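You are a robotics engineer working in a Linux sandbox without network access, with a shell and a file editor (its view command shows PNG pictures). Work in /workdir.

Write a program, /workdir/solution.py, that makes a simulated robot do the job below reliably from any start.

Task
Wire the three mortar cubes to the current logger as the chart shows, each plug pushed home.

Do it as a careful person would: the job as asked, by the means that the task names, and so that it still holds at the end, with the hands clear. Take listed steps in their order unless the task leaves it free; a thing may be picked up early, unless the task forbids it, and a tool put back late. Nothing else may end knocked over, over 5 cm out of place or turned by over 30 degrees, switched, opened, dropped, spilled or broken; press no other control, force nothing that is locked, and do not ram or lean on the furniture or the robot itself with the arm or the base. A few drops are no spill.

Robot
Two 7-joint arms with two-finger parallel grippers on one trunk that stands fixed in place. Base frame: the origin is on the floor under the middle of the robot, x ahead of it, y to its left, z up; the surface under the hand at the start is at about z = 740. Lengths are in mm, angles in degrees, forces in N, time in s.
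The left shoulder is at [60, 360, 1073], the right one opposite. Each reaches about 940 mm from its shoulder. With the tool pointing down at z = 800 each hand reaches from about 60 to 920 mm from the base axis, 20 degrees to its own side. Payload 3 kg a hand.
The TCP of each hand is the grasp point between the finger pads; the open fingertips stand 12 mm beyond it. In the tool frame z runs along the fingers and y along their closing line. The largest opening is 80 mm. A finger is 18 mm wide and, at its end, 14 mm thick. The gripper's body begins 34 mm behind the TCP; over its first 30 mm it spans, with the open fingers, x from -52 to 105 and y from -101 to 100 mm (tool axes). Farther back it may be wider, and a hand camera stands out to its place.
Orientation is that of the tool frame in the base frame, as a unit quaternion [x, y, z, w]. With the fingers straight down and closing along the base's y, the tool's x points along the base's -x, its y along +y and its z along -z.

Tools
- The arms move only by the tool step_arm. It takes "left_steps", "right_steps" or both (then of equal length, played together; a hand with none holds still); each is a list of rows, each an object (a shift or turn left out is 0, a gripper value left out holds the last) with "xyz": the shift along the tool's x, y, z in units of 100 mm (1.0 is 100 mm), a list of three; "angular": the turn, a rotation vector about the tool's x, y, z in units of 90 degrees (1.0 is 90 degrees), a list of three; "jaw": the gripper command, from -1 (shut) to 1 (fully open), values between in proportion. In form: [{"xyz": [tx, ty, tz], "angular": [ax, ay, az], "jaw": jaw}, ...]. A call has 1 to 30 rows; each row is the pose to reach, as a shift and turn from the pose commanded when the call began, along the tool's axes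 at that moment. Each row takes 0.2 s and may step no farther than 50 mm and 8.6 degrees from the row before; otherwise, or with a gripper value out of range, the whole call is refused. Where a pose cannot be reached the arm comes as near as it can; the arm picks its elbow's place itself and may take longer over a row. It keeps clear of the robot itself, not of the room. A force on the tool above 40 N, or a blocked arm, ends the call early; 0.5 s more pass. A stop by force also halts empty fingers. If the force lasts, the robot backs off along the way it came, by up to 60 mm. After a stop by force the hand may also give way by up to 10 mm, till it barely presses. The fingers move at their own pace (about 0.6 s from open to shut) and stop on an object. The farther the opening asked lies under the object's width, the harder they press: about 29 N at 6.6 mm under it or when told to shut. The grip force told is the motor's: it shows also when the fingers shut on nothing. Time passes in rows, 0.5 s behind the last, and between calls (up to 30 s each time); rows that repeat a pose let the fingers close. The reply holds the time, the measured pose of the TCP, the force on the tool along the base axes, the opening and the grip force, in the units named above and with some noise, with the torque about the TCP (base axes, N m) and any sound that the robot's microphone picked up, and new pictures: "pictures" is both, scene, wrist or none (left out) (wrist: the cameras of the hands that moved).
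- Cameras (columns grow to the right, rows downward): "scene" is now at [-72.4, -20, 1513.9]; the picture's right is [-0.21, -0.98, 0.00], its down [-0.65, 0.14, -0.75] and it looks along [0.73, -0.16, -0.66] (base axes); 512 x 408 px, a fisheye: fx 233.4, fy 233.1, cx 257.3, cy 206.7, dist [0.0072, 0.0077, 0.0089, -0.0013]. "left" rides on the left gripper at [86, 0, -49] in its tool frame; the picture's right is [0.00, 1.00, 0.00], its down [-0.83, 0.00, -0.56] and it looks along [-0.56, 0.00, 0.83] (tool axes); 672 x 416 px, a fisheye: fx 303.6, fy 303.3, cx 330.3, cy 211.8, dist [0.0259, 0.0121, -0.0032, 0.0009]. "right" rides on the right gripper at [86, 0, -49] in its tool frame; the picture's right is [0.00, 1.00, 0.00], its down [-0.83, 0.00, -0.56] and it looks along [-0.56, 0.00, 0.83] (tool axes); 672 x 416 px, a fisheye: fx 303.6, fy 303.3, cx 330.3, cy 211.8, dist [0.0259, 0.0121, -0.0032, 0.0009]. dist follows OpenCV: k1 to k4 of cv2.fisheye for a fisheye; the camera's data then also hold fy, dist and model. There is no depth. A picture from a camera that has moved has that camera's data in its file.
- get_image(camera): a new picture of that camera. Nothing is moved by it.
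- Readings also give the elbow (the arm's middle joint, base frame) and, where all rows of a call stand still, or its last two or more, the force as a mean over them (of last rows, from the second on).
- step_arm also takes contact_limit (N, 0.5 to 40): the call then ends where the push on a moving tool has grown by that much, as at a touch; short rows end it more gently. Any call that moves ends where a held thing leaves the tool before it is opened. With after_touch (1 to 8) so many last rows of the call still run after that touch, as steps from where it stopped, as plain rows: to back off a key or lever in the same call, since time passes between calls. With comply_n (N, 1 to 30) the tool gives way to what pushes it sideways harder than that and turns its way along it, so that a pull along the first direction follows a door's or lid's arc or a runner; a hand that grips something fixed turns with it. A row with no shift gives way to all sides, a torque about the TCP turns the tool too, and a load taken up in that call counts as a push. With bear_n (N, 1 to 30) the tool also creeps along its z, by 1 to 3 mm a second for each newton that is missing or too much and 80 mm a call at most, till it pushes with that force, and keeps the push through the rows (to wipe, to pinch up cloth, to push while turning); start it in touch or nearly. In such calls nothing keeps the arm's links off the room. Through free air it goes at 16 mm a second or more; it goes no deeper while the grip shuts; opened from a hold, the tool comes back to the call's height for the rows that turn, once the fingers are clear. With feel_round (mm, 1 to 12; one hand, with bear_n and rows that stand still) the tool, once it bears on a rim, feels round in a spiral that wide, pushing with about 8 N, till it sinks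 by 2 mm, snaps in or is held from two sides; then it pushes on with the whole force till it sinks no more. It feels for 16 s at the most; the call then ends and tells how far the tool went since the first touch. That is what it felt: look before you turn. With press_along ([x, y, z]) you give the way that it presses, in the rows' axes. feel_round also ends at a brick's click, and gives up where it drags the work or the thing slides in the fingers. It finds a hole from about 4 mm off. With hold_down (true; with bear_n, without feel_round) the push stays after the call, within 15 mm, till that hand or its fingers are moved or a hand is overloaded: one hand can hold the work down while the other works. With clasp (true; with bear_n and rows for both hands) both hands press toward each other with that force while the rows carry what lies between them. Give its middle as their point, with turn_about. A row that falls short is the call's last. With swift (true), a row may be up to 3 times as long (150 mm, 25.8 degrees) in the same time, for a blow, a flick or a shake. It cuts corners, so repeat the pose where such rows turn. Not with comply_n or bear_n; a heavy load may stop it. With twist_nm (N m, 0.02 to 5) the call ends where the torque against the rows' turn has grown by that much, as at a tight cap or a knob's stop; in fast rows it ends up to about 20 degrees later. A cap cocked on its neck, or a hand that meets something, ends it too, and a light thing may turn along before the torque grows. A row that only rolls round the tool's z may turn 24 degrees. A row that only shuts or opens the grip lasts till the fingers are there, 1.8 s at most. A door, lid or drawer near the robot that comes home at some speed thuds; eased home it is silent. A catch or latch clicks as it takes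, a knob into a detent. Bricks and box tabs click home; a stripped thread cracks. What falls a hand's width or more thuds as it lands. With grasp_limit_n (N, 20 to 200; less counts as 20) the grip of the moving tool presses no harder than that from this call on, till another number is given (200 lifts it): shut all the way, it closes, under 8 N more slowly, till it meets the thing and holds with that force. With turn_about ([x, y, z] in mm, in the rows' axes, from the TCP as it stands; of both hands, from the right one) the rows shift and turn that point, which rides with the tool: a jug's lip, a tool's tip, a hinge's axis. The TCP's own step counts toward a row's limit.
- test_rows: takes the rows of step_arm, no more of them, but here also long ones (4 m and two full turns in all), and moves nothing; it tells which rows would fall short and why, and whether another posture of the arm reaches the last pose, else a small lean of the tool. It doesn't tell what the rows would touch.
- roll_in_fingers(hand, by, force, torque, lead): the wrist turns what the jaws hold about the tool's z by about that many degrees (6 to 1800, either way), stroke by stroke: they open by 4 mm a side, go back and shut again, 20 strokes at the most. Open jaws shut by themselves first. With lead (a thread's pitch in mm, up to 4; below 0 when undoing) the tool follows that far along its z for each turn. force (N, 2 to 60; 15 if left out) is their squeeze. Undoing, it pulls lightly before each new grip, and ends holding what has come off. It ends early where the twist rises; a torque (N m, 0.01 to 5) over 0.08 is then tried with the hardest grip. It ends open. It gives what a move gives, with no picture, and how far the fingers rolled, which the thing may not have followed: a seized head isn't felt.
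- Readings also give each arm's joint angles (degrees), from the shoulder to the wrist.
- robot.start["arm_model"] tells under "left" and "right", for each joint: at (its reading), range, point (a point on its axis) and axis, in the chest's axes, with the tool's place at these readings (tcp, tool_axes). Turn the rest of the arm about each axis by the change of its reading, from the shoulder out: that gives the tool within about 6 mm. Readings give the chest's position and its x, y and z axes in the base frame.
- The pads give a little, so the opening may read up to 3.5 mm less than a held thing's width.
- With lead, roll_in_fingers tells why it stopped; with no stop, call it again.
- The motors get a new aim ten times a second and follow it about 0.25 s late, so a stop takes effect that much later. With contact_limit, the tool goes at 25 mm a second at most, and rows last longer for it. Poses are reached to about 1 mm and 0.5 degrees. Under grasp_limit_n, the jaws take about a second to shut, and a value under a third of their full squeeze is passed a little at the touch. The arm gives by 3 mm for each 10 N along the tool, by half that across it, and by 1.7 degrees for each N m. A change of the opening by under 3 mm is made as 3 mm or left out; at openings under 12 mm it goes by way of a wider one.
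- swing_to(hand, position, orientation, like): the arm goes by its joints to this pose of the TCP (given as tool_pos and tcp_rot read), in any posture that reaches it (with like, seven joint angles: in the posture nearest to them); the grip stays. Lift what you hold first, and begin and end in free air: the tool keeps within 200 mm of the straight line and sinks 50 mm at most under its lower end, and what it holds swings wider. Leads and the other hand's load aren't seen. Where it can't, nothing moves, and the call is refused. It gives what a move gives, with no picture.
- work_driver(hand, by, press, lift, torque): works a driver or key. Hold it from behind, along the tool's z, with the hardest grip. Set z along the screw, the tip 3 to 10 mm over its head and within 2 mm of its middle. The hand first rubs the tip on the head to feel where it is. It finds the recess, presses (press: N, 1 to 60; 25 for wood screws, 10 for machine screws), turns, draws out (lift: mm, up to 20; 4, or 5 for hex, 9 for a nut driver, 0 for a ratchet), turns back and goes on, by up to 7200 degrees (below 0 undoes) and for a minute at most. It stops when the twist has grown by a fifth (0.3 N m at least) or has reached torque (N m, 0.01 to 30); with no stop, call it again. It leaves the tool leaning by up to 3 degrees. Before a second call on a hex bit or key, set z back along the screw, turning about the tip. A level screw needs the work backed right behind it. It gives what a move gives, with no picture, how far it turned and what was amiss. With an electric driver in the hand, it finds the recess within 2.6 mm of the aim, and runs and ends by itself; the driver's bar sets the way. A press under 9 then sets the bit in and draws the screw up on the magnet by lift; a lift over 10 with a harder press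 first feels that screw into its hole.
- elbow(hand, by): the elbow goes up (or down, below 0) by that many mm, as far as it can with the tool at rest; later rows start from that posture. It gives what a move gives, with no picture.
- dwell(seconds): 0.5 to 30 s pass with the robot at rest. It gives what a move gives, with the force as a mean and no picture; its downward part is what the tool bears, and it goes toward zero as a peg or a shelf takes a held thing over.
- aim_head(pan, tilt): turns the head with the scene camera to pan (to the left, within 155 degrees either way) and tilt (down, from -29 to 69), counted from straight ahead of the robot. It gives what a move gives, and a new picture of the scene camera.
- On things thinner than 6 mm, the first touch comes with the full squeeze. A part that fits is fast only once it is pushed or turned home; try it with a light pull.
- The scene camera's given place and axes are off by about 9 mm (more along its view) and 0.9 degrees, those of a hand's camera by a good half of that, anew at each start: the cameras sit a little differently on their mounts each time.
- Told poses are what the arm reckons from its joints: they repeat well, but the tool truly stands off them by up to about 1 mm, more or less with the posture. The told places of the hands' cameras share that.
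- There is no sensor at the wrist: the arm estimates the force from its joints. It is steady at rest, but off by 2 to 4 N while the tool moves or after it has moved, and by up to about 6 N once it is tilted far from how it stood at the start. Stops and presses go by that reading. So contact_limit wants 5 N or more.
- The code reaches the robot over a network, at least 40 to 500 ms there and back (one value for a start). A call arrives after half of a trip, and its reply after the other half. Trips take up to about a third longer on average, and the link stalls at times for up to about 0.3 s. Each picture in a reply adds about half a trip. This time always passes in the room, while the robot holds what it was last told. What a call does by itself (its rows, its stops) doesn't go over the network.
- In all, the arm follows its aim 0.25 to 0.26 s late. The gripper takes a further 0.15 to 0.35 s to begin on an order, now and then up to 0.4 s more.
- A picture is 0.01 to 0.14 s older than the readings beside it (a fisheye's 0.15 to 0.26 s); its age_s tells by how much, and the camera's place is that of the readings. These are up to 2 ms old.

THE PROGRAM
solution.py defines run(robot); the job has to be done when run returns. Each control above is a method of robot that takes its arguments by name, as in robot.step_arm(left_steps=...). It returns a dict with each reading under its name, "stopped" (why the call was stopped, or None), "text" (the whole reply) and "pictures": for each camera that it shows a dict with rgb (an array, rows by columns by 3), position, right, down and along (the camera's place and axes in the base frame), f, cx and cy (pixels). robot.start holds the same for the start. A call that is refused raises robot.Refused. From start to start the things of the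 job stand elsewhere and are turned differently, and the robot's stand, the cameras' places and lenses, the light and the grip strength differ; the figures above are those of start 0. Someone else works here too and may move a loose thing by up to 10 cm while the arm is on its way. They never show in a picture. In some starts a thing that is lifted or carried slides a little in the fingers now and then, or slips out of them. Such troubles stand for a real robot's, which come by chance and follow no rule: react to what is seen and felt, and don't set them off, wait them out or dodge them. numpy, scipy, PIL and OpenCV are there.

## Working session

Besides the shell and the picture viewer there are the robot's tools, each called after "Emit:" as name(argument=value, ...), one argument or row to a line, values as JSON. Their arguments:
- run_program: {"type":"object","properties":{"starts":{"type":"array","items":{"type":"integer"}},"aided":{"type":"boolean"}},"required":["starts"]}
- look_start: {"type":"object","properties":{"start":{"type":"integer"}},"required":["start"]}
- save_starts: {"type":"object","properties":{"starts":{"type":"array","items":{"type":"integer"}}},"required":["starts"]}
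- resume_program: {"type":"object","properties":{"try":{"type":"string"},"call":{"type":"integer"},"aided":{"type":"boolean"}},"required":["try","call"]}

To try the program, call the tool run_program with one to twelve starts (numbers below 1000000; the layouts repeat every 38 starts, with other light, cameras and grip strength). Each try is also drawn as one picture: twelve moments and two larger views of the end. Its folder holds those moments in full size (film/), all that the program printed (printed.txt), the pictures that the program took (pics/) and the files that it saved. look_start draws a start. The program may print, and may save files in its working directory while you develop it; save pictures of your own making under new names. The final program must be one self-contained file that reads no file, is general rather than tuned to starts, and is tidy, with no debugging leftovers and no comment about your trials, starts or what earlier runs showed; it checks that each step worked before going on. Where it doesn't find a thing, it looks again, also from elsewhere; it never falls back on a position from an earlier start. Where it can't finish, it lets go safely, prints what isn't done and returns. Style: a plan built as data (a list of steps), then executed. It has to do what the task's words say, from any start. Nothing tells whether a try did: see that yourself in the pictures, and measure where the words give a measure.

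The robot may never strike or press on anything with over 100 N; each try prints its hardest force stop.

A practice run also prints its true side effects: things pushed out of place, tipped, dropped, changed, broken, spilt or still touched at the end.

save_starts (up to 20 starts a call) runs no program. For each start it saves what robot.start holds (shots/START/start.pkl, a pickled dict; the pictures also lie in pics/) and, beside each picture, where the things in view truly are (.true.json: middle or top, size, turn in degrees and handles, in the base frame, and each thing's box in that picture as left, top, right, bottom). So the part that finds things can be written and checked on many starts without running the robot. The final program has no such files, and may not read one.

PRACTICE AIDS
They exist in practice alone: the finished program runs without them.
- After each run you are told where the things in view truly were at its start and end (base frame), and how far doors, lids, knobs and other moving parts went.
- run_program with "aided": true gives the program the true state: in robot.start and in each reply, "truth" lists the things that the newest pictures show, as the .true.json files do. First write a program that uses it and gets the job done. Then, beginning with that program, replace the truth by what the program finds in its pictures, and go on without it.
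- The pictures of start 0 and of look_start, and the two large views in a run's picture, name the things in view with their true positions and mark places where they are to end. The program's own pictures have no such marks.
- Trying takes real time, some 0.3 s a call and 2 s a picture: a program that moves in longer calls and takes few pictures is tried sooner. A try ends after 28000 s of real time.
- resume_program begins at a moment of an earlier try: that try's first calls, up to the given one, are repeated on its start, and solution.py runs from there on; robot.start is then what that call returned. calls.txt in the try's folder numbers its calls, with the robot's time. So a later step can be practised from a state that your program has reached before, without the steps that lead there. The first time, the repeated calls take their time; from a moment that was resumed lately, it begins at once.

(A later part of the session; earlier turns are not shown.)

View /workdir/dev/m0.png

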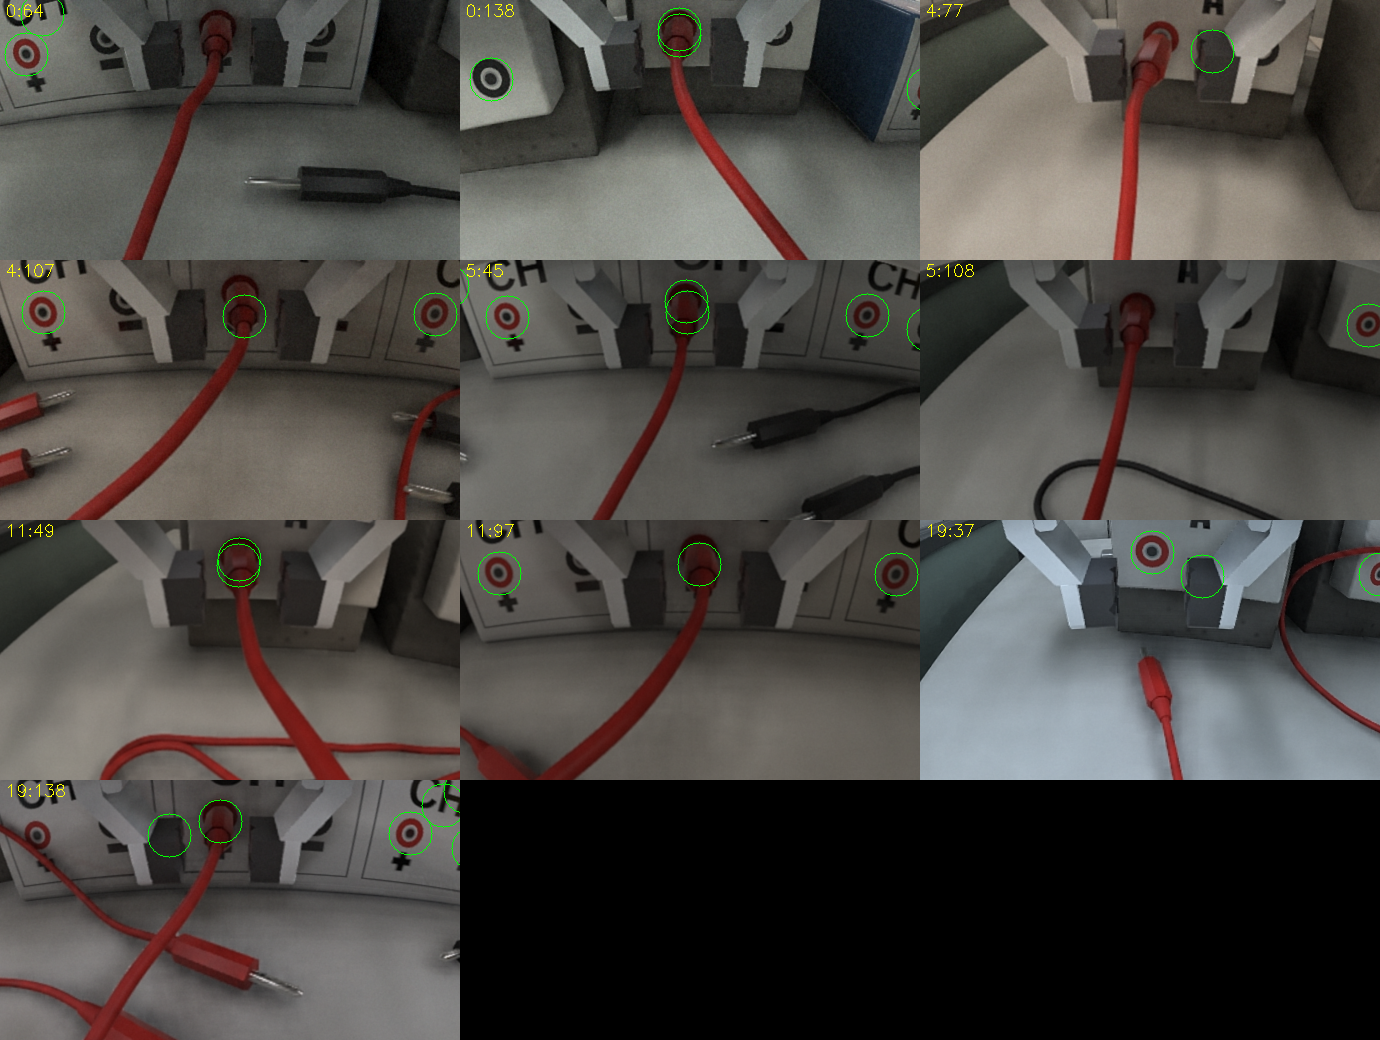

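```bash
cd /workdir; ls; wc -l src/*.py dev/dbg.py; cat build.sh; cat src/a_head.py src/b_rig.py
```

```text
__pycache__
build.sh
dev
old
pics
runs
shots
solution.py
src
start0
  120 src/a_head.py
  177 src/b_rig.py
  253 src/c_sockets.py
  229 src/d_plugs.py
  120 src/f_grips.py
  553 src/g_job.py
   78 src/h_plan.py
   35 dev/dbg.py
 1565 total
#!/bin/sh
cd /workdir && cat src/*.py dev/dbg.py > solution.py && python3 -m py_compile solution.py
import collections
import contextlib
import functools
import itertools
import math

import cv2
import numpy as np
from scipy import ndimage, optimize
from scipy.spatial.transform import Rotation

HANDS = ("left", "right")
SIDE = {"left": 1.0, "right": -1.0}
TABLE_Z = 740.0
UP = np.array([0.0, 0.0, 1.0])


class Setback(Exception):
    """Something that kept a step from being done this time."""


# ---------------------------------------------------------------- geometry

def unit(v):
    v = np.asarray(v, float)
    return v / np.maximum(np.linalg.norm(v, axis=-1, keepdims=True), 1e-9)


def heading(yaw):
    """The level direction that is turned by yaw degrees from the base's x."""
    return np.array([math.cos(math.radians(yaw)), math.sin(math.radians(yaw)), 0.0])


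def yaw_of(v):
    return math.degrees(math.atan2(v[1], v[0]))


def wrap(angle):
    return (angle + 180.0) % 360.0 - 180.0


def tool_axes(yaw=0.0, tilt=0.0, roll=0.0):
    """Fingers down, facing along yaw with the camera behind; tilt puts the fingertips ahead."""
    return Rotation.from_euler("ZYX", [yaw, -tilt, roll], degrees=True).as_matrix() @ np.diag([-1.0, 1.0, -1.0])


def angles_of(axes):
    yaw, pitch, roll = Rotation.from_matrix(axes @ np.diag([-1.0, 1.0, -1.0])).as_euler("ZYX", degrees=True)
    return np.array([yaw, -pitch, roll])


class View:
    """A fisheye picture with its camera; mount is the correction of the camera's seat (mm, radians)."""

    def __init__(self, data, hand=None, mount=None):
        self.hand = hand
        self.rgb = np.ascontiguousarray(data["rgb"])
        u, _, v = np.linalg.svd(np.array([data["right"], data["down"], data["along"]], float).T)
        self.told = (np.array(data["position"], float), u @ v)
        self.f = np.array([data["f"], data["fy"]], float)
        self.c = np.array([data["cx"], data["cy"]], float)
        self.k = np.array(data["dist"], float)
        self.seat(np.zeros(6) if mount is None else mount)

    def seat(self, mount):
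        position, axes = self.told
        self.position = position + axes @ mount[:3]
        self.axes = axes @ Rotation.from_rotvec(mount[3:]).as_matrix()

    def rings(self):
        return find_rings(self)

    def _stretch(self, angle):
        a = angle * angle
        return 1 + a * (self.k[0] + a * (self.k[1] + a * (self.k[2] + a * self.k[3])))

    def project(self, points):
        q = (np.asarray(points, float) - self.position) @ self.axes
        radius = np.maximum(np.hypot(q[..., 0], q[..., 1]), 1e-9)
        angle = np.arctan2(radius, q[..., 2])
        return q[..., :2] * (angle * self._stretch(angle) / radius)[..., None] * self.f + self.c

    def ray(self, pixels):
        m = (np.asarray(pixels, float) - self.c) / self.f
        bent = np.maximum(np.linalg.norm(m, axis=-1), 1e-9)
        angle = bent
        for _ in range(8):
            angle = bent / self._stretch(angle)
        return np.concatenate([m * (np.sin(angle) / bent)[..., None], np.cos(angle)[..., None]], -1) @ self.axes.T

    def meet(self, pixels, point, normal):
        """Where the pixels' rays meet a plane."""
        rays = self.ray(pixels)
        return self.position + rays * (((point - self.position) @ normal) / (rays @ normal))[..., None]

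    def inside(self, pixels, margin=2.0):
        height, width = self.rgb.shape[:2]
        x, y = pixels[..., 0], pixels[..., 1]
        in_circle = np.hypot(x - self.c[0], y - self.c[1]) < 0.5 * width - 12.0
        return in_circle & (x > margin) & (y > margin) & (x < width - 1 - margin) & (y < height - 1 - margin)

    def behind_fingers(self, points):
        """Whether points lie in the part of the picture that the hand's own fingers can cover."""
        pixels = self.project(points) - self.c
        aside = np.abs(pixels[..., 0])
        return (pixels[..., 1] > 78.0 + 1.4 * np.maximum(aside - 190.0, 0.0))

    def sample(self, points):
        """The colours seen at a 2-D array of points, and which of the points are in the picture."""
        pixels = self.project(points).astype(np.float32)
        colours = cv2.remap(self.rgb.astype(np.float32), pixels[..., 0], pixels[..., 1], cv2.INTER_LINEAR,
                            borderMode=cv2.BORDER_REPLICATE)
        return colours, self.inside(pixels)


def grid(origin, row_step, column_step, rows, columns):
    return (np.asarray(origin, float) + np.arange(rows)[:, None, None] * np.asarray(row_step, float)
            + np.arange(columns)[None, :, None] * np.asarray(column_step, float))


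# ---------------------------------------------------------------- motion

REACH = 711.0                   # from the shoulder to the wrist, a little short of stretched
WRIST_BACK, WRIST_ASIDE = 207.0, 88.0       # the wrist's place behind the TCP and off the tool's axis
WRIST_MIDDLE = -45.0            # of the last joint's range
WRIST_EASY = 150.0              # how far it turns from there without help from the elbow


class Rig:
    """The robot with its latest readings; poses are (position, (yaw, tilt, roll)) in the base frame."""

    def __init__(self, robot):
        self.robot = robot
        self.state = robot.start
        self.mount = {hand: np.zeros(6) for hand in HANDS}
        self.shoulder = {hand: np.add(robot.start["chest position"], robot.start["arm_model"][hand]["point"][1])
                         for hand in HANDS}
        self.aim = {hand: (self.position(hand), self.axes(hand)) for hand in HANDS}
        self.snaps = 0

    def call(self, name, **arguments):
        reply = getattr(self.robot, name)(**arguments)
        if "left_tool_pos" in reply:
            self.state = reply
        self.snaps += "snap" in str(reply.get("heard"))
        return reply

    def position(self, hand):
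        return np.array(self.state[hand + "_tool_pos"], float)

    def axes(self, hand):
        return Rotation.from_quat(self.state[hand + "_tcp_rot"]).as_matrix()

    def bearing(self, hand, position):
        return yaw_of(position - self.shoulder[hand])

    def angles(self, hand):
        """The commanded yaw, tilt and roll, with the yaw counted as far round as the wrist has turned."""
        position, axes = self.aim[hand]
        angles = angles_of(axes)
        turned = self.bearing(hand, position) + SIDE[hand] * self.state[hand + "_joint angles"][6]
        angles[0] = turned + wrap(angles[0] - turned)
        return angles

    def wrist_yaw(self, hand, position, yaw):
        """The count of a yaw that lies nearest to the wrist's range."""
        middle = self.bearing(hand, position) + SIDE[hand] * WRIST_MIDDLE
        return middle + wrap(yaw - middle)

    def strain(self, hand, position, yaw):
        """By how many degrees the elbow has to help the wrist to this yaw."""
        return max(abs(wrap(yaw - self.bearing(hand, position) - SIDE[hand] * WRIST_MIDDLE)) - WRIST_EASY, 0.0)

    def spare_reach(self, hand, position, angles):
        along = tool_axes(*angles)[:, 2]
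        arm = position - WRIST_BACK * along - self.shoulder[hand]
        wrist = arm - WRIST_ASIDE * unit(arm - (arm @ along) * along)
        return REACH - np.linalg.norm(wrist) - 2.0 * self.strain(hand, position, angles[0])

    def within_reach(self, hand, position, angles):
        """The position, drawn toward the shoulder as far as is needed."""
        short = max(10.0 - self.spare_reach(hand, position, angles), 0.0)
        return position - short * heading(self.bearing(hand, position))

    def width(self, hand):
        return float(self.state[hand + "_gripper_width"])

    def force(self, hand):
        return np.array(self.state[hand + "_contact_force"], float)

    def _poses(self, paths, step):
        """Poses a row apart along the hands' paths, leg by leg together; what is None stays as it was."""
        now = {hand: (self.aim[hand][0], self.angles(hand)) for hand in paths}
        poses = {hand: [] for hand in paths}
        for leg in itertools.zip_longest(*paths.values(), fillvalue=(None, None)):
            goals = {hand: [old if new is None else np.asarray(new, float) for old, new in zip(now[hand], goal)]
                     for hand, goal in zip(paths, leg)}
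            count = max(max(1, math.ceil(np.linalg.norm(goals[hand][0] - now[hand][0]) / step),
                            math.ceil(np.linalg.norm(goals[hand][1] - now[hand][1]) / 7.5)) for hand in paths)
            for hand, share in itertools.product(paths, np.arange(1, count + 1) / count):
                position, angles = (old + share * (new - old) for old, new in zip(now[hand], goals[hand]))
                poses[hand].append((position, tool_axes(*angles)))
            now = goals
        return poses

    def _rows(self, hand, poses, opening):
        position, axes = self.aim[hand]
        rows = [{"xyz": ((goal - position) @ axes / 100.0).tolist(),
                 "angular": (Rotation.from_matrix(axes.T @ turned).as_rotvec(degrees=True) / 90.0).tolist()}
                for goal, turned in poses]
        return rows if opening is None else [dict(row, jaw=opening / 40.0 - 1.0) for row in rows]

    def _follow(self, hand, pose, lost):
        """Keeps track of the commanded pose, which rows count from, leaning on the measured one."""
        position, axes = pose
        share = 1.0 if lost else 0.3 if np.linalg.norm(self.force(hand)) < 5.0 else 0.0
        if share and np.linalg.norm(self.position(hand) - position) > 3.0:
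            share = 1.0
        slip = Rotation.from_matrix(axes.T @ self.axes(hand)).as_rotvec()
        self.aim[hand] = (position + share * (self.position(hand) - position),
                          axes @ Rotation.from_rotvec(share * slip).as_matrix())

    def go(self, paths, step=42.0, opening=None, rest=0, look=False, **options):
        """Moves one or both hands along their paths, then rests for some rows; gives the last reply.

        A move that feels its way may end early; any other has to arrive."""
        poses = self._poses(paths, step)
        count = max(map(len, poses.values())) + rest + (1 if look else 0)
        poses = {hand: some + some[-1:] * (count - len(some)) for hand, some in poses.items()}
        turning = any(turn is not None for path in paths.values() for _, turn in path)
        size = 22 if turning else 30
        at_rest = {hand: self.force(hand) for hand in paths}
        limit = options.pop("contact_limit", None)
        for first in range(0, count, size):
            if limit:
                borne = max(np.linalg.norm(self.force(hand) - at_rest[hand]) for hand in paths)
                options["contact_limit"] = max(limit - float(borne), 5.0)
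            part = {hand: some[first:first + size] for hand, some in poses.items()}
            rows = {hand + "_steps": self._rows(hand, some, opening) for hand, some in part.items()}
            pictures = "wrist" if look and first + size >= count else "none"
            reply = self.call("step_arm", pictures=pictures, **rows, **options)
            short = "out of reach" in reply["text"]
            ended = reply["stopped"] or short and any(np.linalg.norm(self.position(hand) - some[-1][0]) > 7.0
                                                      for hand, some in part.items())
            for hand, some in part.items():
                self._follow(hand, some[-1], lost=reply["stopped"] or short or "bear_n" in options)
            if ended and not (reply["stopped"] and options):
                raise Setback(reply["stopped"] or "a place was out of reach")
            if ended:
                break
        return reply

    def swing(self, hand, position, angles):
        """Goes through free air by the joints, which puts the elbow into the arm's upright plane."""
        first, axes = -SIDE[hand] * self.bearing(hand, position), tool_axes(*angles)
        like = [first, 0.0, 0.0, 120.0, 0.0, 60.0, first + SIDE[hand] * self.wrist_yaw(hand, position, angles[0])]
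        try:
            reply = self.call("swing_to", hand=hand, position=[float(value) for value in position],
                              orientation=Rotation.from_matrix(axes).as_quat().tolist(), like=like)
            self._follow(hand, (np.array(position, float), axes), lost=reply["stopped"])
        except self.robot.Refused as refusal:
            note(" swing refused", hand, position, refusal)
            self.move(hand, position, angles)

    def haul(self, hand, position, angles=None, limit=5.0):
        """Moves slowly, ready to stop; goes on after a passing tug, and gives False where it is held again."""
        stops = []
        while self.move(hand, position, angles, step=18.0, contact_limit=limit)["stopped"]:
            here = self.position(hand)
            note("  tug", here, self.force(hand), "to", np.array(position), "call", len(LOG))
            if len(stops) > 8 or sum(np.linalg.norm(here - stop) < 15.0 for stop in stops) > 1:
                return False
            stops.append(here)
        return True

    def move(self, hand, position=None, angles=None, **options):
        return self.go({hand: [(position, angles)]}, **options)

    def shift(self, hand, by, **options):
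        return self.move(hand, self.aim[hand][0] + by, **options)

    def press(self, hand, along, force, rows, **options):
        """Lets the tool creep along a direction till it bears with that force."""
        along = (unit(along) @ self.aim[hand][1]).tolist()
        return self.move(hand, rest=rows - 1, bear_n=force, press_along=along, **options)

    def view(self, hand, reply=None):
        if reply is None or hand not in reply["pictures"]:
            reply = self.call("get_image", camera=hand)
        return View(reply["pictures"][hand], hand, self.mount[hand])

    def look(self, poses, **options):
        """Brings hands to their poses and gives their cameras' views."""
        reply = self.go({hand: [pose] for hand, pose in poses.items()}, look=True, **options)
        return [self.view(hand, reply) for hand in poses]
```

```bash
cd /workdir; cat src/c_sockets.py
```

```text
# ---------------------------------------------------------------- sockets

RING_EDGES = (2.2, 4.3, 8.0)    # radii of a socket's hole and of its coloured ring
PAIR_GAP = 44.0                 # from a red socket to its black neighbour
LABEL = (55.0, 0.0, 40.0)       # of the white label on a cube: behind, left of and above the middle of its sockets
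LABEL_HALF = 18.0


def ring_pattern(radius, blur):
    hole, inner, outer = (0.5 + 0.5 * np.tanh((radius - edge) / blur) for edge in RING_EDGES)
    return hole - inner + outer


def fit_ring(view, centre, yaw=0.0):
    """Fits a socket's ring near a point of an upright face; gives its place, colour and the fit's quality."""
    reach = RING_EDGES[2] + 2.5
    across = heading(yaw + 90)
    corners = view.project([centre + reach * (a * across + b * UP) for a in (-1, 1) for b in (-1, 1)])
    if not view.inside(corners).all():
        return None
    (x0, y0), (x1, y1) = corners.min(0).astype(int), corners.max(0).astype(int) + 1
    pixels = np.stack(np.meshgrid(np.arange(x0, x1 + 1), np.arange(y0, y1 + 1)), -1).reshape(-1, 2)
    pixels = pixels[np.linalg.norm(view.meet(pixels, centre, heading(yaw)) - centre, axis=1) < reach]
    if len(pixels) < 60:
        return None
    colours = view.rgb[pixels[:, 1], pixels[:, 0]].astype(float)
    rays = view.ray(pixels)

    def radii(p):
        middle, normal = centre + p[0] * across + p[1] * UP, heading(yaw + 10 * p[3])
        hits = view.position + rays * (((middle - view.position) @ normal) / (rays @ normal))[:, None]
        return np.linalg.norm(hits - middle, axis=1) / p[2]

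    shade = colours[:, 1] - colours[:, 1].mean()
    shade /= shade.std() + 1e-6

    def misfit(p):
        pattern = ring_pattern(radii(p), 0.2 + abs(p[4]))
        pattern = (pattern - pattern.mean()) / (pattern.std() + 1e-6)
        return np.append(pattern - shade, 0.3 * p[3])

    fit = optimize.least_squares(misfit, [0, 0, 1, 0, 0.6], max_nfev=15, xtol=1e-3, ftol=1e-3)
    radius = radii(fit.x)
    band, around = colours[(radius > 5.0) & (radius < 7.3)], colours[radius > 8.8]
    if min(len(band), len(around)) < 5 or not 0.7 < fit.x[2] < 1.4:
        return None
    tint = np.median(band, 0) / np.maximum(np.median(around, 0), 1)
    middle = centre + fit.x[0] * across + fit.x[1] * UP
    return {"view": view, "pixel": view.project(middle), "red": tint[0] > tint[1] + 0.2,
            "place": view.position + (middle - view.position) / fit.x[2],
            "quality": 1 - np.mean(fit.fun[:-1] ** 2) / 2 if tint[1] < 0.75 else 0.0}


def find_rings(view):
    """All socket rings in a view, sought on upright planes at a series of distances."""
    template = ring_pattern(np.hypot(*np.mgrid[-10:11, -10:11]), 0.9).astype(np.float32)
    found = []
    for distance in 90.0 * 1.13 ** np.arange(15):
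        half = int(1.2 * distance)
        origin = np.array([view.position[0] + distance, view.position[1] + half, TABLE_Z + 95])
        points = grid(origin, -UP, (0, -1, 0), 85, 2 * half)
        colours, seen = view.sample(points)
        score = cv2.matchTemplate(np.ascontiguousarray(colours[..., 1]), template, cv2.TM_CCOEFF_NORMED)
        peaks = (score > 0.55) & (score == ndimage.maximum_filter(score, 11)) & seen[10:-10, 10:-10]
        found += [(score[r, c], points[r + 10, c + 10]) for r, c in zip(*np.nonzero(peaks))]
    rings, tried = [], []
    for _, centre in sorted(found, key=lambda item: -item[0])[:80]:
        pixel = view.project(centre)
        if all(np.linalg.norm(pixel - other) > 5 for other in tried):
            tried.append(pixel)
            ring = fit_ring(view, centre)
            if ring and ring["quality"] > 0.8:
                rings.append(ring)
    return rings


def ring_pairs(rings):
    """Red rings with their black neighbours, placed by the gap between them and by their being level."""
    pairs = []
    for red, black in itertools.product([r for r in rings if r["red"]], [r for r in rings if not r["red"]]):
        gap = red["place"] - black["place"]
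        if abs(gap[1] - PAIR_GAP) < 24 and abs(gap[0]) < 45 and abs(gap[2]) < 24:
            view = red["view"]
            rays = view.ray([red["pixel"], black["pixel"]])
            spots = rays / -rays[:, 2:]
            places = view.position + spots * PAIR_GAP / np.linalg.norm(spots[0] - spots[1])
            if 22 < places[0, 2] - TABLE_Z < 78 and abs(wrap(yaw_of(places[0] - places[1]) - 90)) < 55:
                pairs.append({"rings": (red, black), "places": places})
    return pairs


def pair_groups(views):
    """The sightings of each pair of sockets, from left to right, with the nearest sighting first."""
    pairs = [pair for view in views for pair in ring_pairs(view.rings)]
    groups = []
    for pair in sorted(pairs, key=lambda p: np.linalg.norm(p["places"][0] - p["rings"][0]["view"].position)):
        near = [g for g in groups if (np.abs((g[0]["places"] - pair["places"]).mean(0)) < (45, 35, 30)).all()]
        if near:
            near[0].append(pair)
        else:
            groups.append([pair])
    return sorted(groups, key=lambda group: -group[0]["places"][0, 1])


def adjust(tracks, places, mounts):
    """Fits the rings' places and both cameras' seats to all sightings; each view may be off a little."""
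    views = list({id(ring["view"]): ring["view"] for track in tracks for ring in track}.values())
    seen = [[(i, ring["pixel"]) for i, track in enumerate(tracks) for ring in track if ring["view"] is view]
            for view in views]
    seen = [(np.array([i for i, _ in some]), np.array([pixel for _, pixel in some])) for some in seen]
    seat_spread = np.array([4.0] * 3 + [0.007] * 3)
    view_spread = np.array([0.25] * 3 + [0.0006] * 3)
    size = 3 * len(tracks)

    def misfit(x):
        points, seats, slips = x[:size].reshape(-1, 3), x[size:size + 12].reshape(2, 6), x[size + 12:].reshape(-1, 6)
        errors = []
        for view, (numbers, pixels), slip in zip(views, seen, slips):
            view.seat(seats[HANDS.index(view.hand)] * seat_spread + slip * view_spread)
            error = (view.project(points[numbers]) - pixels) / 0.2
            errors.append((error / (1 + np.sum(error ** 2, 1, keepdims=True) / 9) ** 0.25).ravel())
        return np.concatenate(errors + [x[size:]])

    start = np.concatenate([np.ravel(places)] + [mounts[hand] / seat_spread for hand in HANDS]
                           + [np.zeros(6 * len(views))])
    x = optimize.least_squares(misfit, start, max_nfev=25, ftol=1e-4).x
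    misfit(x)
    return x[:size].reshape(-1, 3), dict(zip(HANDS, x[size:size + 12].reshape(2, 6) * seat_spread))


def fit_label(view, place, yaws, reach, cell):
    """The best fit of a cube's square label near a place: its quality, middle and yaw."""
    span = np.arange(-LABEL_HALF - 5, LABEL_HALF + 5.1, cell)
    radius = np.maximum(*np.abs(np.meshgrid(span, span))).astype(np.float32)
    template, border = np.tanh(LABEL_HALF - radius), (radius > LABEL_HALF - 4.5).astype(np.float32)
    size, half, fits = len(span) + 2 * int(reach / cell), len(span) // 2, []
    for yaw in yaws:
        ahead, left = cell * heading(yaw), cell * heading(yaw + 90)
        points = grid(place - (size // 2) * (ahead + left), ahead, left, size, size)
        colours, seen = view.sample(points)
        score = cv2.matchTemplate(np.ascontiguousarray(colours[..., 1]), template, cv2.TM_CCOEFF_NORMED, mask=border)
        score = np.nan_to_num(score, posinf=0.0) * seen[half:-half, half:-half]
        row, column = np.unravel_index(np.argmax(score), score.shape)
        fits.append((float(score[row, column]), points[row + half, column + half], yaw))
    return max(fits, key=lambda fit: fit[0])


class Thing:
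    """A cube or the logger, known by its row of sockets: red, black, red and so on from the left."""

    def __init__(self, places):
        self.middle = places.mean(0)
        self.yaw = yaw_of(places[0] - places[-1]) - 90
        self.offsets = (places - self.middle) @ heading(self.yaw + 90)
        self.plugged = [False] * len(places)
        self.is_logger = len(places) > 2
        self.name = "the logger" if self.is_logger else "a cube"
        self.backed = False         # whether it has been pushed against the rail

    def point(self, depth, left, up=0.0):
        return self.middle + depth * heading(self.yaw) + left * heading(self.yaw + 90) + up * UP

    def socket(self, index):
        return self.point(0.0, self.offsets[index])

    def socket_name(self, index):
        return f"channel {index // 2 + 1} of the logger" if self.is_logger else self.name

    def blocks(self):
        """The room that the thing and its plugs take: (near, far, right, left, top) about its face."""
        cube = [(0, 25, -41, 41, 95), (25, 125, -50, 50, 100), (60, 100, -36, 36, 130)]
        body = [(0, 120, -144, 144, 80)] if self.is_logger else cube
        top = self.middle[2] - TABLE_Z + PLUG_RADIUS
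        return body + [(-45, 0, left - 6, left + 6, top) for left, used in zip(self.offsets, self.plugged) if used]

    def hulls(self):
        """The corners of what hides the table from a camera."""
        return [np.array([self.point(a, b, TABLE_Z + c - self.middle[2]) for a in (near - 2, far + 300 * (near >= 0))
                          for b in (right - 1, left + 1) for c in (0 if near >= 0 else top - 12, top)])
                for near, far, right, left, top in self.blocks()]

    def gap(self, points):
        """How far points, or the nearest of them, stay from the thing."""
        depth, side = (points - self.middle) @ heading(self.yaw), (points - self.middle) @ heading(self.yaw + 90)
        return min(np.max([near - depth, depth - far, right - side, side - left, points[..., 2] - TABLE_Z - top], 0).min()
                   for near, far, right, left, top in self.blocks())

    def shows(self, views):
        """Whether the views show most of the sockets where they are thought to be."""
        hits = [any(np.linalg.norm(view.project(self.socket(i)) - ring["pixel"]) < 6 for view in views for ring in view.rings)
                for i in range(len(self.offsets))]
        return np.mean(hits) >= 0.5

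    def locate(self, views, others, reach):
        """Finds the thing again by its sockets, within reach of where it was; gives those that were seen."""
        taken = [other.socket(i) for other in others for i in range(len(other.offsets))]
        spots = []
        for view in views:
            for ring in view.rings:
                spot = view.meet(ring["pixel"], self.middle, UP)
                ratio = np.linalg.norm(spot - view.position) / np.linalg.norm(ring["place"] - view.position)
                if abs(ratio - 1) < 0.14 and all(np.linalg.norm(view.project(p) - ring["pixel"]) > 6 for p in taken):
                    spots.append((spot, ring["red"], np.linalg.norm(spot - view.position) ** -2))
        numbers = range(len(self.offsets))
        best, least = [], 0.0
        for (anchor, red, _), i, turn in itertools.product(spots, numbers, np.arange(-36, 37, 2.0)):
            across = heading(self.yaw + turn + 90)
            middle = anchor - self.offsets[i] * across
            moved = np.linalg.norm(middle - self.middle)
            if red == (i % 2 == 0) and moved < reach:
                hits = [(j, spot, weight) for j in numbers for spot, is_red, weight in spots if is_red == (j % 2 == 0)
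                        and np.linalg.norm(spot - middle - self.offsets[j] * across) < (8.0 if self.plugged[j] else 5.0)]
                cost = moved / 150 + abs(turn) / 90 - sum(0.6 if self.plugged[j] else 1.0 for j in {hit[0] for hit in hits})
                if cost < least:
                    best, least = hits, cost
        free = [hit for hit in best if not self.plugged[hit[0]]]
        if free:
            numbers, places, weights = (np.array(column) for column in zip(*free))
            centre, offset = np.average(places, 0, weights), np.average(self.offsets[numbers], 0, weights)
            if len(set(numbers)) > 1:
                self.yaw = yaw_of((weights * (self.offsets[numbers] - offset)) @ (places - centre)) - 90
            self.middle = centre - offset * heading(self.yaw + 90)
        return {hit[0] for hit in best}

    def square_up(self, view, anchor=None):
        """Takes a cube's turn from the label on its top, about the socket that was seen; gives whether it showed."""
        _, place, yaw = fit_label(view, self.point(*LABEL), self.yaw + np.arange(-42, 43, 7.0), 40, 46 / 30)
        quality, place, yaw = fit_label(view, place, yaw + np.arange(-6, 7.0), 3, 0.5)
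        pivot, (depth, left, up) = place, LABEL
        if anchor is not None:
            pivot, depth, left, up = self.socket(anchor), 0.0, self.offsets[anchor], 0.0
            quality *= abs(np.linalg.norm(place - pivot) - np.linalg.norm(self.point(*LABEL) - pivot)) < 4
            yaw = yaw_of(place - pivot) + math.degrees(math.atan2(left, LABEL[0]))
        note("  label", self.name, round(quality, 2), round(yaw, 1), "was", round(self.yaw, 1))
        if quality > 0.62:
            self.yaw = yaw
            self.middle = self.middle + pivot - self.point(depth, left, up)
        return quality > 0.62

    def free(self):
        return {i for i, used in enumerate(self.plugged) if not used}

    def glare(self, view, index):
        """How light the middle of a socket looks against the face; a plug that is home covers it."""
        column = grid(self.point(0.0, self.offsets[index] + 2.0, 13.0), -0.5 * UP, -heading(self.yaw + 90), 50, 5)
        colours, seen = view.sample(column)
        if not seen.all():
            return math.nan
        shade = colours[..., 1].mean(1)
        shade /= shade[:5].max()
        top = int(np.argmax(shade < 0.6))
        return float(shade[top + 4:top + 26].max()) if shade[top] < 0.6 else 1.0
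```

```bash
cd /workdir; cat src/d_plugs.py
```

```text
# ---------------------------------------------------------------- leads

COLOURS = ("red", "black")
PLUG_RADIUS = 5.5
PLUG_Z = TABLE_Z + PLUG_RADIUS
BODY_LENGTH = 30.0              # a plug's place is the middle of its body
PIN_LENGTH = 18.0
CONE_LENGTH = 11.0


class Plan:
    """A view laid flat on the table, with how red and how black each spot is against the top."""

    def __init__(self, view, low, high, hidden=(), cell=1.0):
        self.view, self.cell, self.low = view, cell, np.array(low[:2], float)
        rows, columns = ((np.array(high[:2]) - self.low) / cell).astype(int)
        self.points = grid((*self.low, PLUG_Z), (cell, 0, 0), (0, cell, 0), rows, columns)
        rgb, seen = view.sample(self.points)
        self.rgb = cv2.GaussianBlur(rgb, (0, 0), 0.5 / cell)
        covered = np.zeros(seen.shape, np.uint8)
        for corners in hidden:
            cv2.fillConvexPoly(covered, cv2.convexHull(self.cells(corners)[:, ::-1].round().astype(np.int32)), 1)
        self.seen = seen & (covered == 0) & ~view.behind_fingers(self.points)
        coarse = cv2.resize(cv2.GaussianBlur(rgb, (0, 0), 1.5 / cell), None, fx=cell / 2, fy=cell / 2, interpolation=cv2.INTER_AREA)
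        level = cv2.morphologyEx(coarse[..., 1], cv2.MORPH_CLOSE, cv2.getStructuringElement(cv2.MORPH_ELLIPSE, (23, 23)))
        level = np.maximum(cv2.resize(cv2.GaussianBlur(level, (0, 0), 1.5), (columns, rows)), 1.0)
        bright = np.percentile(level[self.seen], 80) if self.seen.any() else 255.0
        self.table = self.seen & (level > 0.5 * bright)
        bare = self.table & (self.rgb[..., 1] > 0.9 * level) & (level > 0.8 * bright)
        cast = np.median(self.rgb[bare][:, 0] / self.rgb[bare][:, 1]) if bare.any() else 1.0
        green, red = self.rgb[..., 1] / level, self.rgb[..., 0] / (level * cast)
        reds = np.clip((red - green - 0.1) / 0.38, 0, 1)
        blacks = np.clip((0.76 - red) / 0.4, 0, 1) * np.clip(1.3 - 6 * (red - green), 0, 1)
        self.mask = {"red": reds * self.table, "black": blacks * self.table}
        self.dark = np.maximum(np.clip((0.8 - green) / 0.42, 0, 1), reds) * self.table
        self.bare = (self.table & (self.dark < 0.4)).astype(np.float32)

    def cells(self, points):
        """Row and column at which the camera sees these points."""
        eye = self.view.position
        offset = np.asarray(points, float) - eye
        flat = eye[:2] + offset[..., :2] * ((PLUG_Z - eye[2]) / np.minimum(offset[..., 2:], -5.0))
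        return (flat - self.low) / self.cell

    def front_edge(self):
        """The x at which the even top begins, below the camera."""
        middle = self.rgb.shape[1] // 2
        shade = np.percentile(self.rgb[:, middle - 200:middle + 200, 1], 75, axis=1)
        steps = np.abs(np.log(shade[4:150] + 8) - np.log(shade[:146] + 8))
        return float(self.low[0] + self.cell * (np.nonzero(steps > min(0.2, 0.5 * steps.max()))[0].max() + 1))

    def read(self, layer, points):
        cells = self.cells(points)
        return ndimage.map_coordinates(layer, [cells[..., 0], cells[..., 1]], order=1, output=np.float32)


def plug_outline(places, axes, eye):
    """Points just inside and just outside the outlines of plugs as seen from eye, and points on their bodies."""
    sight = unit(places - eye)
    side = unit(np.cross(axes, sight))
    along = np.sum(axes * sight, -1, keepdims=True)
    slant = along / np.sqrt(np.maximum(1 - along ** 2, 0.05))
    half, margin = BODY_LENGTH / 2, 1.4
    flank = [(s, sign * PLUG_RADIUS, 0, sign, 0) for s in np.linspace(-half + 2, half - 2, 7) for sign in (-1, 1)]
    cone = [(-half - s, sign * (4.3 - 0.19 * s), 0, sign, 0) for s in (5.0, 7.5, 10.0) for sign in (-1, 1)]
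    front = [(half, w, 1, 0, math.sqrt(PLUG_RADIUS ** 2 - w ** 2)) for w in (-4.2, -3.6, -3.0, 3.0, 3.6, 4.2)]
    body = [(s, w, 0, 0, 0) for s in np.linspace(-half + 2, half - 2, 5) for w in (-2.5, 0, 2.5)]
    s, w, out_s, out_w, bulge = np.array(flank + cone + front + body).T
    s = s + bulge * np.abs(slant)
    edge = places[..., None, :] + s[..., None] * axes[..., None, :] + w[:, None] * side[..., None, :]
    outward = ((out_s * np.sqrt(1 + slant ** 2))[..., None] * axes[..., None, :]
               + out_w[:, None] * side[..., None, :]) * margin
    count = len(flank + cone + front)
    return (edge - outward)[..., :count, :], (edge + outward)[..., :count, :], edge[..., count:, :]


def plug_score(plan, colour, places, axes):
    """How well plugs of a colour with these places and axes fit a plan: about 1 for a free plug."""
    inner, outer, body = plug_outline(places, axes, plan.view.position)
    own = plan.mask[colour]
    edges = plan.read(own, inner) - plan.read(own, outer)
    filled = 0.6 * plan.read(own, body) + 0.4 * plan.read(plan.dark, body)
    return (0.4 * edges[..., :14].mean(-1) + 0.25 * edges[..., 14:20].mean(-1) + 0.35 * edges[..., 20:].mean(-1)
            - 1.5 * (1 - filled.mean(-1)))


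def level_axes(yaws):
    yaws = np.radians(yaws)
    return np.stack([np.cos(yaws), np.sin(yaws), np.zeros_like(yaws)], -1)


def refine_plug(plan, colour, place, yaw):
    """Climbs from a rough pose of a lying plug to the one that fits best."""
    moves = np.array(list(itertools.product((-1, 0, 1), repeat=3)), float)
    for size in (1.6, 1.6, 0.8, 0.8, 0.4, 0.4, 0.2):
        places = place + size * (1.5 * moves[:, :1] * heading(yaw) + 0.7 * moves[:, 1:2] * heading(yaw + 90))
        yaws = yaw + 2.5 * size * moves[:, 2]
        scores = plug_score(plan, colour, places, level_axes(yaws))
        best = int(np.argmax(scores))
        place, yaw = places[best], yaws[best]
    return {"colour": colour, "place": place, "yaw": wrap(yaw), "score": float(scores[best]), "plan": plan}


def overlap(a, b):
    """Whether two plug fits lie on the same body."""
    offset = a["place"] - b["place"]
    return any(abs(offset @ heading(p["yaw"])) < 24 and abs(offset @ heading(p["yaw"] + 90)) < 8.5 for p in (a, b))


def distinct(plugs):
    kept = []
    for plug in sorted(plugs, key=lambda p: -p["score"]):
        if not any(overlap(plug, other) for other in kept):
            kept.append(plug)
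    return kept


def on_table(plan, plug):
    """Whether the table shows on both sides of a plug, as it does not along its edges."""
    sides = [grid(plug["place"] - 12 * heading(plug["yaw"]) + side * heading(plug["yaw"] + 90), 4 * heading(plug["yaw"]),
                  side / 3 * heading(plug["yaw"] + 90), 7, 6) for side in (-9.0, 9.0)]
    return all(plan.read(plan.bare, points).mean() > 0.1 for points in sides)


def find_plugs(plan, least=0.25):
    """The plugs that lie on the table in a plan."""
    plugs = []
    yaws = np.arange(0.0, 360.0, 10.0)
    for colour in COLOURS:
        thick = cv2.GaussianBlur(plan.mask[colour].astype(np.float32), (0, 0), 3.0 / plan.cell)
        spacing = int(round(2 / plan.cell))
        seeds = plan.points[::spacing, ::spacing][thick[::spacing, ::spacing] > 0.66]
        if len(seeds) > 1500:
            seeds = seeds[::len(seeds) // 1500 + 1]
        if not len(seeds):
            continue
        scores = plug_score(plan, colour, np.repeat(seeds[:, None], len(yaws), 1),
                            np.repeat(level_axes(yaws)[None], len(seeds), 0))
        tried = []
        for index in np.argsort(-scores, axis=None)[:600]:
            seed, turn = np.unravel_index(index, scores.shape)
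            if scores[seed, turn] < least - 0.3 or len(tried) > 40:
                break
            if all(np.linalg.norm(seeds[seed] - place) > 8 or abs(wrap(yaws[turn] - yaw)) > 35 for place, yaw in tried):
                tried.append((seeds[seed], yaws[turn]))
                plugs.append(refine_plug(plan, colour, seeds[seed], yaws[turn]))
    return distinct([plug for plug in plugs if plug["score"] > least and on_table(plan, plug)])


STRIDE = 4.0                    # of a traced cable


def trace(plan, colour, start, yaw, length, width=250):
    """Follows a cable by a beam search; gives for each stride the beam's points, yaws, costs and forerunners."""
    layer = np.clip(1.6 * plan.mask[colour] + 0.45 * plan.dark, 0, 1)
    layer = np.where(plan.table, layer * (1 - 0.55 * (plan.mask[colour] < 0.3 * plan.dark)), 0.55).astype(np.float32)
    turns = np.array([-18.0, -10.0, -4.0, 0.0, 4.0, 10.0, 18.0])
    points, yaws, costs = np.array([start], float), np.array([yaw], float), np.zeros(1)
    beams = []
    for _ in range(int(length / STRIDE)):
        before = np.repeat(np.arange(len(points)), len(turns))
        bend = np.tile(turns, len(points))
        yaws = yaws[before] + bend
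        points = points[before] + STRIDE * level_axes(yaws)
        costs = costs[before] + (1 - plan.read(layer, points)) + (bend / 16.0) ** 2
        order = np.argsort(costs)
        keys = np.column_stack([points[order, :2] / 1.5, yaws[order] % 360 / 8.0]).round().astype(np.int64)
        kept = order[np.sort(np.unique(keys @ (1 << 24, 1 << 8, 1), return_index=True)[1])[:width]]
        points, yaws, costs = points[kept], yaws[kept], costs[kept]
        beams.append((points, yaws, costs, before[kept]))
    return beams


def tail(plug):
    return plug["place"] - (BODY_LENGTH / 2 + CONE_LENGTH) * heading(plug["yaw"])


def own_cable(plan, plug, length):
    """Points along a plug's cable, from the plug on, each with the yaw that leads to the plug."""
    path, index = [], 0
    for points, yaws, _, before in reversed(trace(plan, plug["colour"], tail(plug), plug["yaw"] + 180, length + 40)):
        path.append((points[index], wrap(yaws[index] + 180)))
        index = before[index]
    path = path[::-1][:int(length / STRIDE)]
    return list(itertools.takewhile(lambda item: plan.read(plan.table.astype(np.float32), item[0][None])[0] > 0.5, path))


def pairings(items):
    """All ways to sort items into pairs."""
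    if not items:
        yield []
    for i in range(1, len(items)):
        for rest in pairings(items[1:i] + items[i + 1:]):
            yield [(items[0], items[i])] + rest


def facing(lead):
    return unit(heading(lead[0]["yaw"]) + heading(lead[1]["yaw"]))


def unlike(a, b):
    """How little two plugs look like the two ends of a folded lead."""
    offset = a["place"] - b["place"]
    return math.hypot(np.linalg.norm(offset) - 40, offset @ facing((a, b)), 0.5 * wrap(a["yaw"] - b["yaw"]))


def apart(a, b):
    return math.hypot(np.linalg.norm((a["place"] - b["place"])[:2]), 0.5 * wrap(a["yaw"] - b["yaw"]))


def chance_of(end, plug):
    """How likely a loose end is to lie as this plug does: most stay put, and those that were stirred go farthest."""
    def density(pose, spread):
        return math.exp(-apart(pose, plug) / spread) / (8 * math.pi * spread ** 3)

    if end["sent"]:
        return 0.1 * density(end, 2.5) + 0.4 * density(end["sent"], 5.0) + 0.5 * density(end["sent"], 50.0)
    still, spread = (0.15, 60.0) if end["stirred"] else (0.7, 25.0)
    return still * density(end, 2.5) + (1 - still) * density(end, spread)


def follow(ends, plugs):
    """Tells which of the plugs now seen is which loose end; None for an end that does not show."""
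    costs = np.full((len(ends), len(plugs) + len(ends)), 12.0)
    for (i, end), (j, plug) in itertools.product(enumerate(ends), enumerate(plugs)):
        gain = 25 * (min(plug["score"], 0.8) - 0.25)
        costs[i, j] = -math.log(chance_of(end, plug)) - gain if end["colour"] == plug["colour"] else 1e3
    return [plugs[j] if j < len(plugs) else None for j in optimize.linear_sum_assignment(costs)[1]]
```

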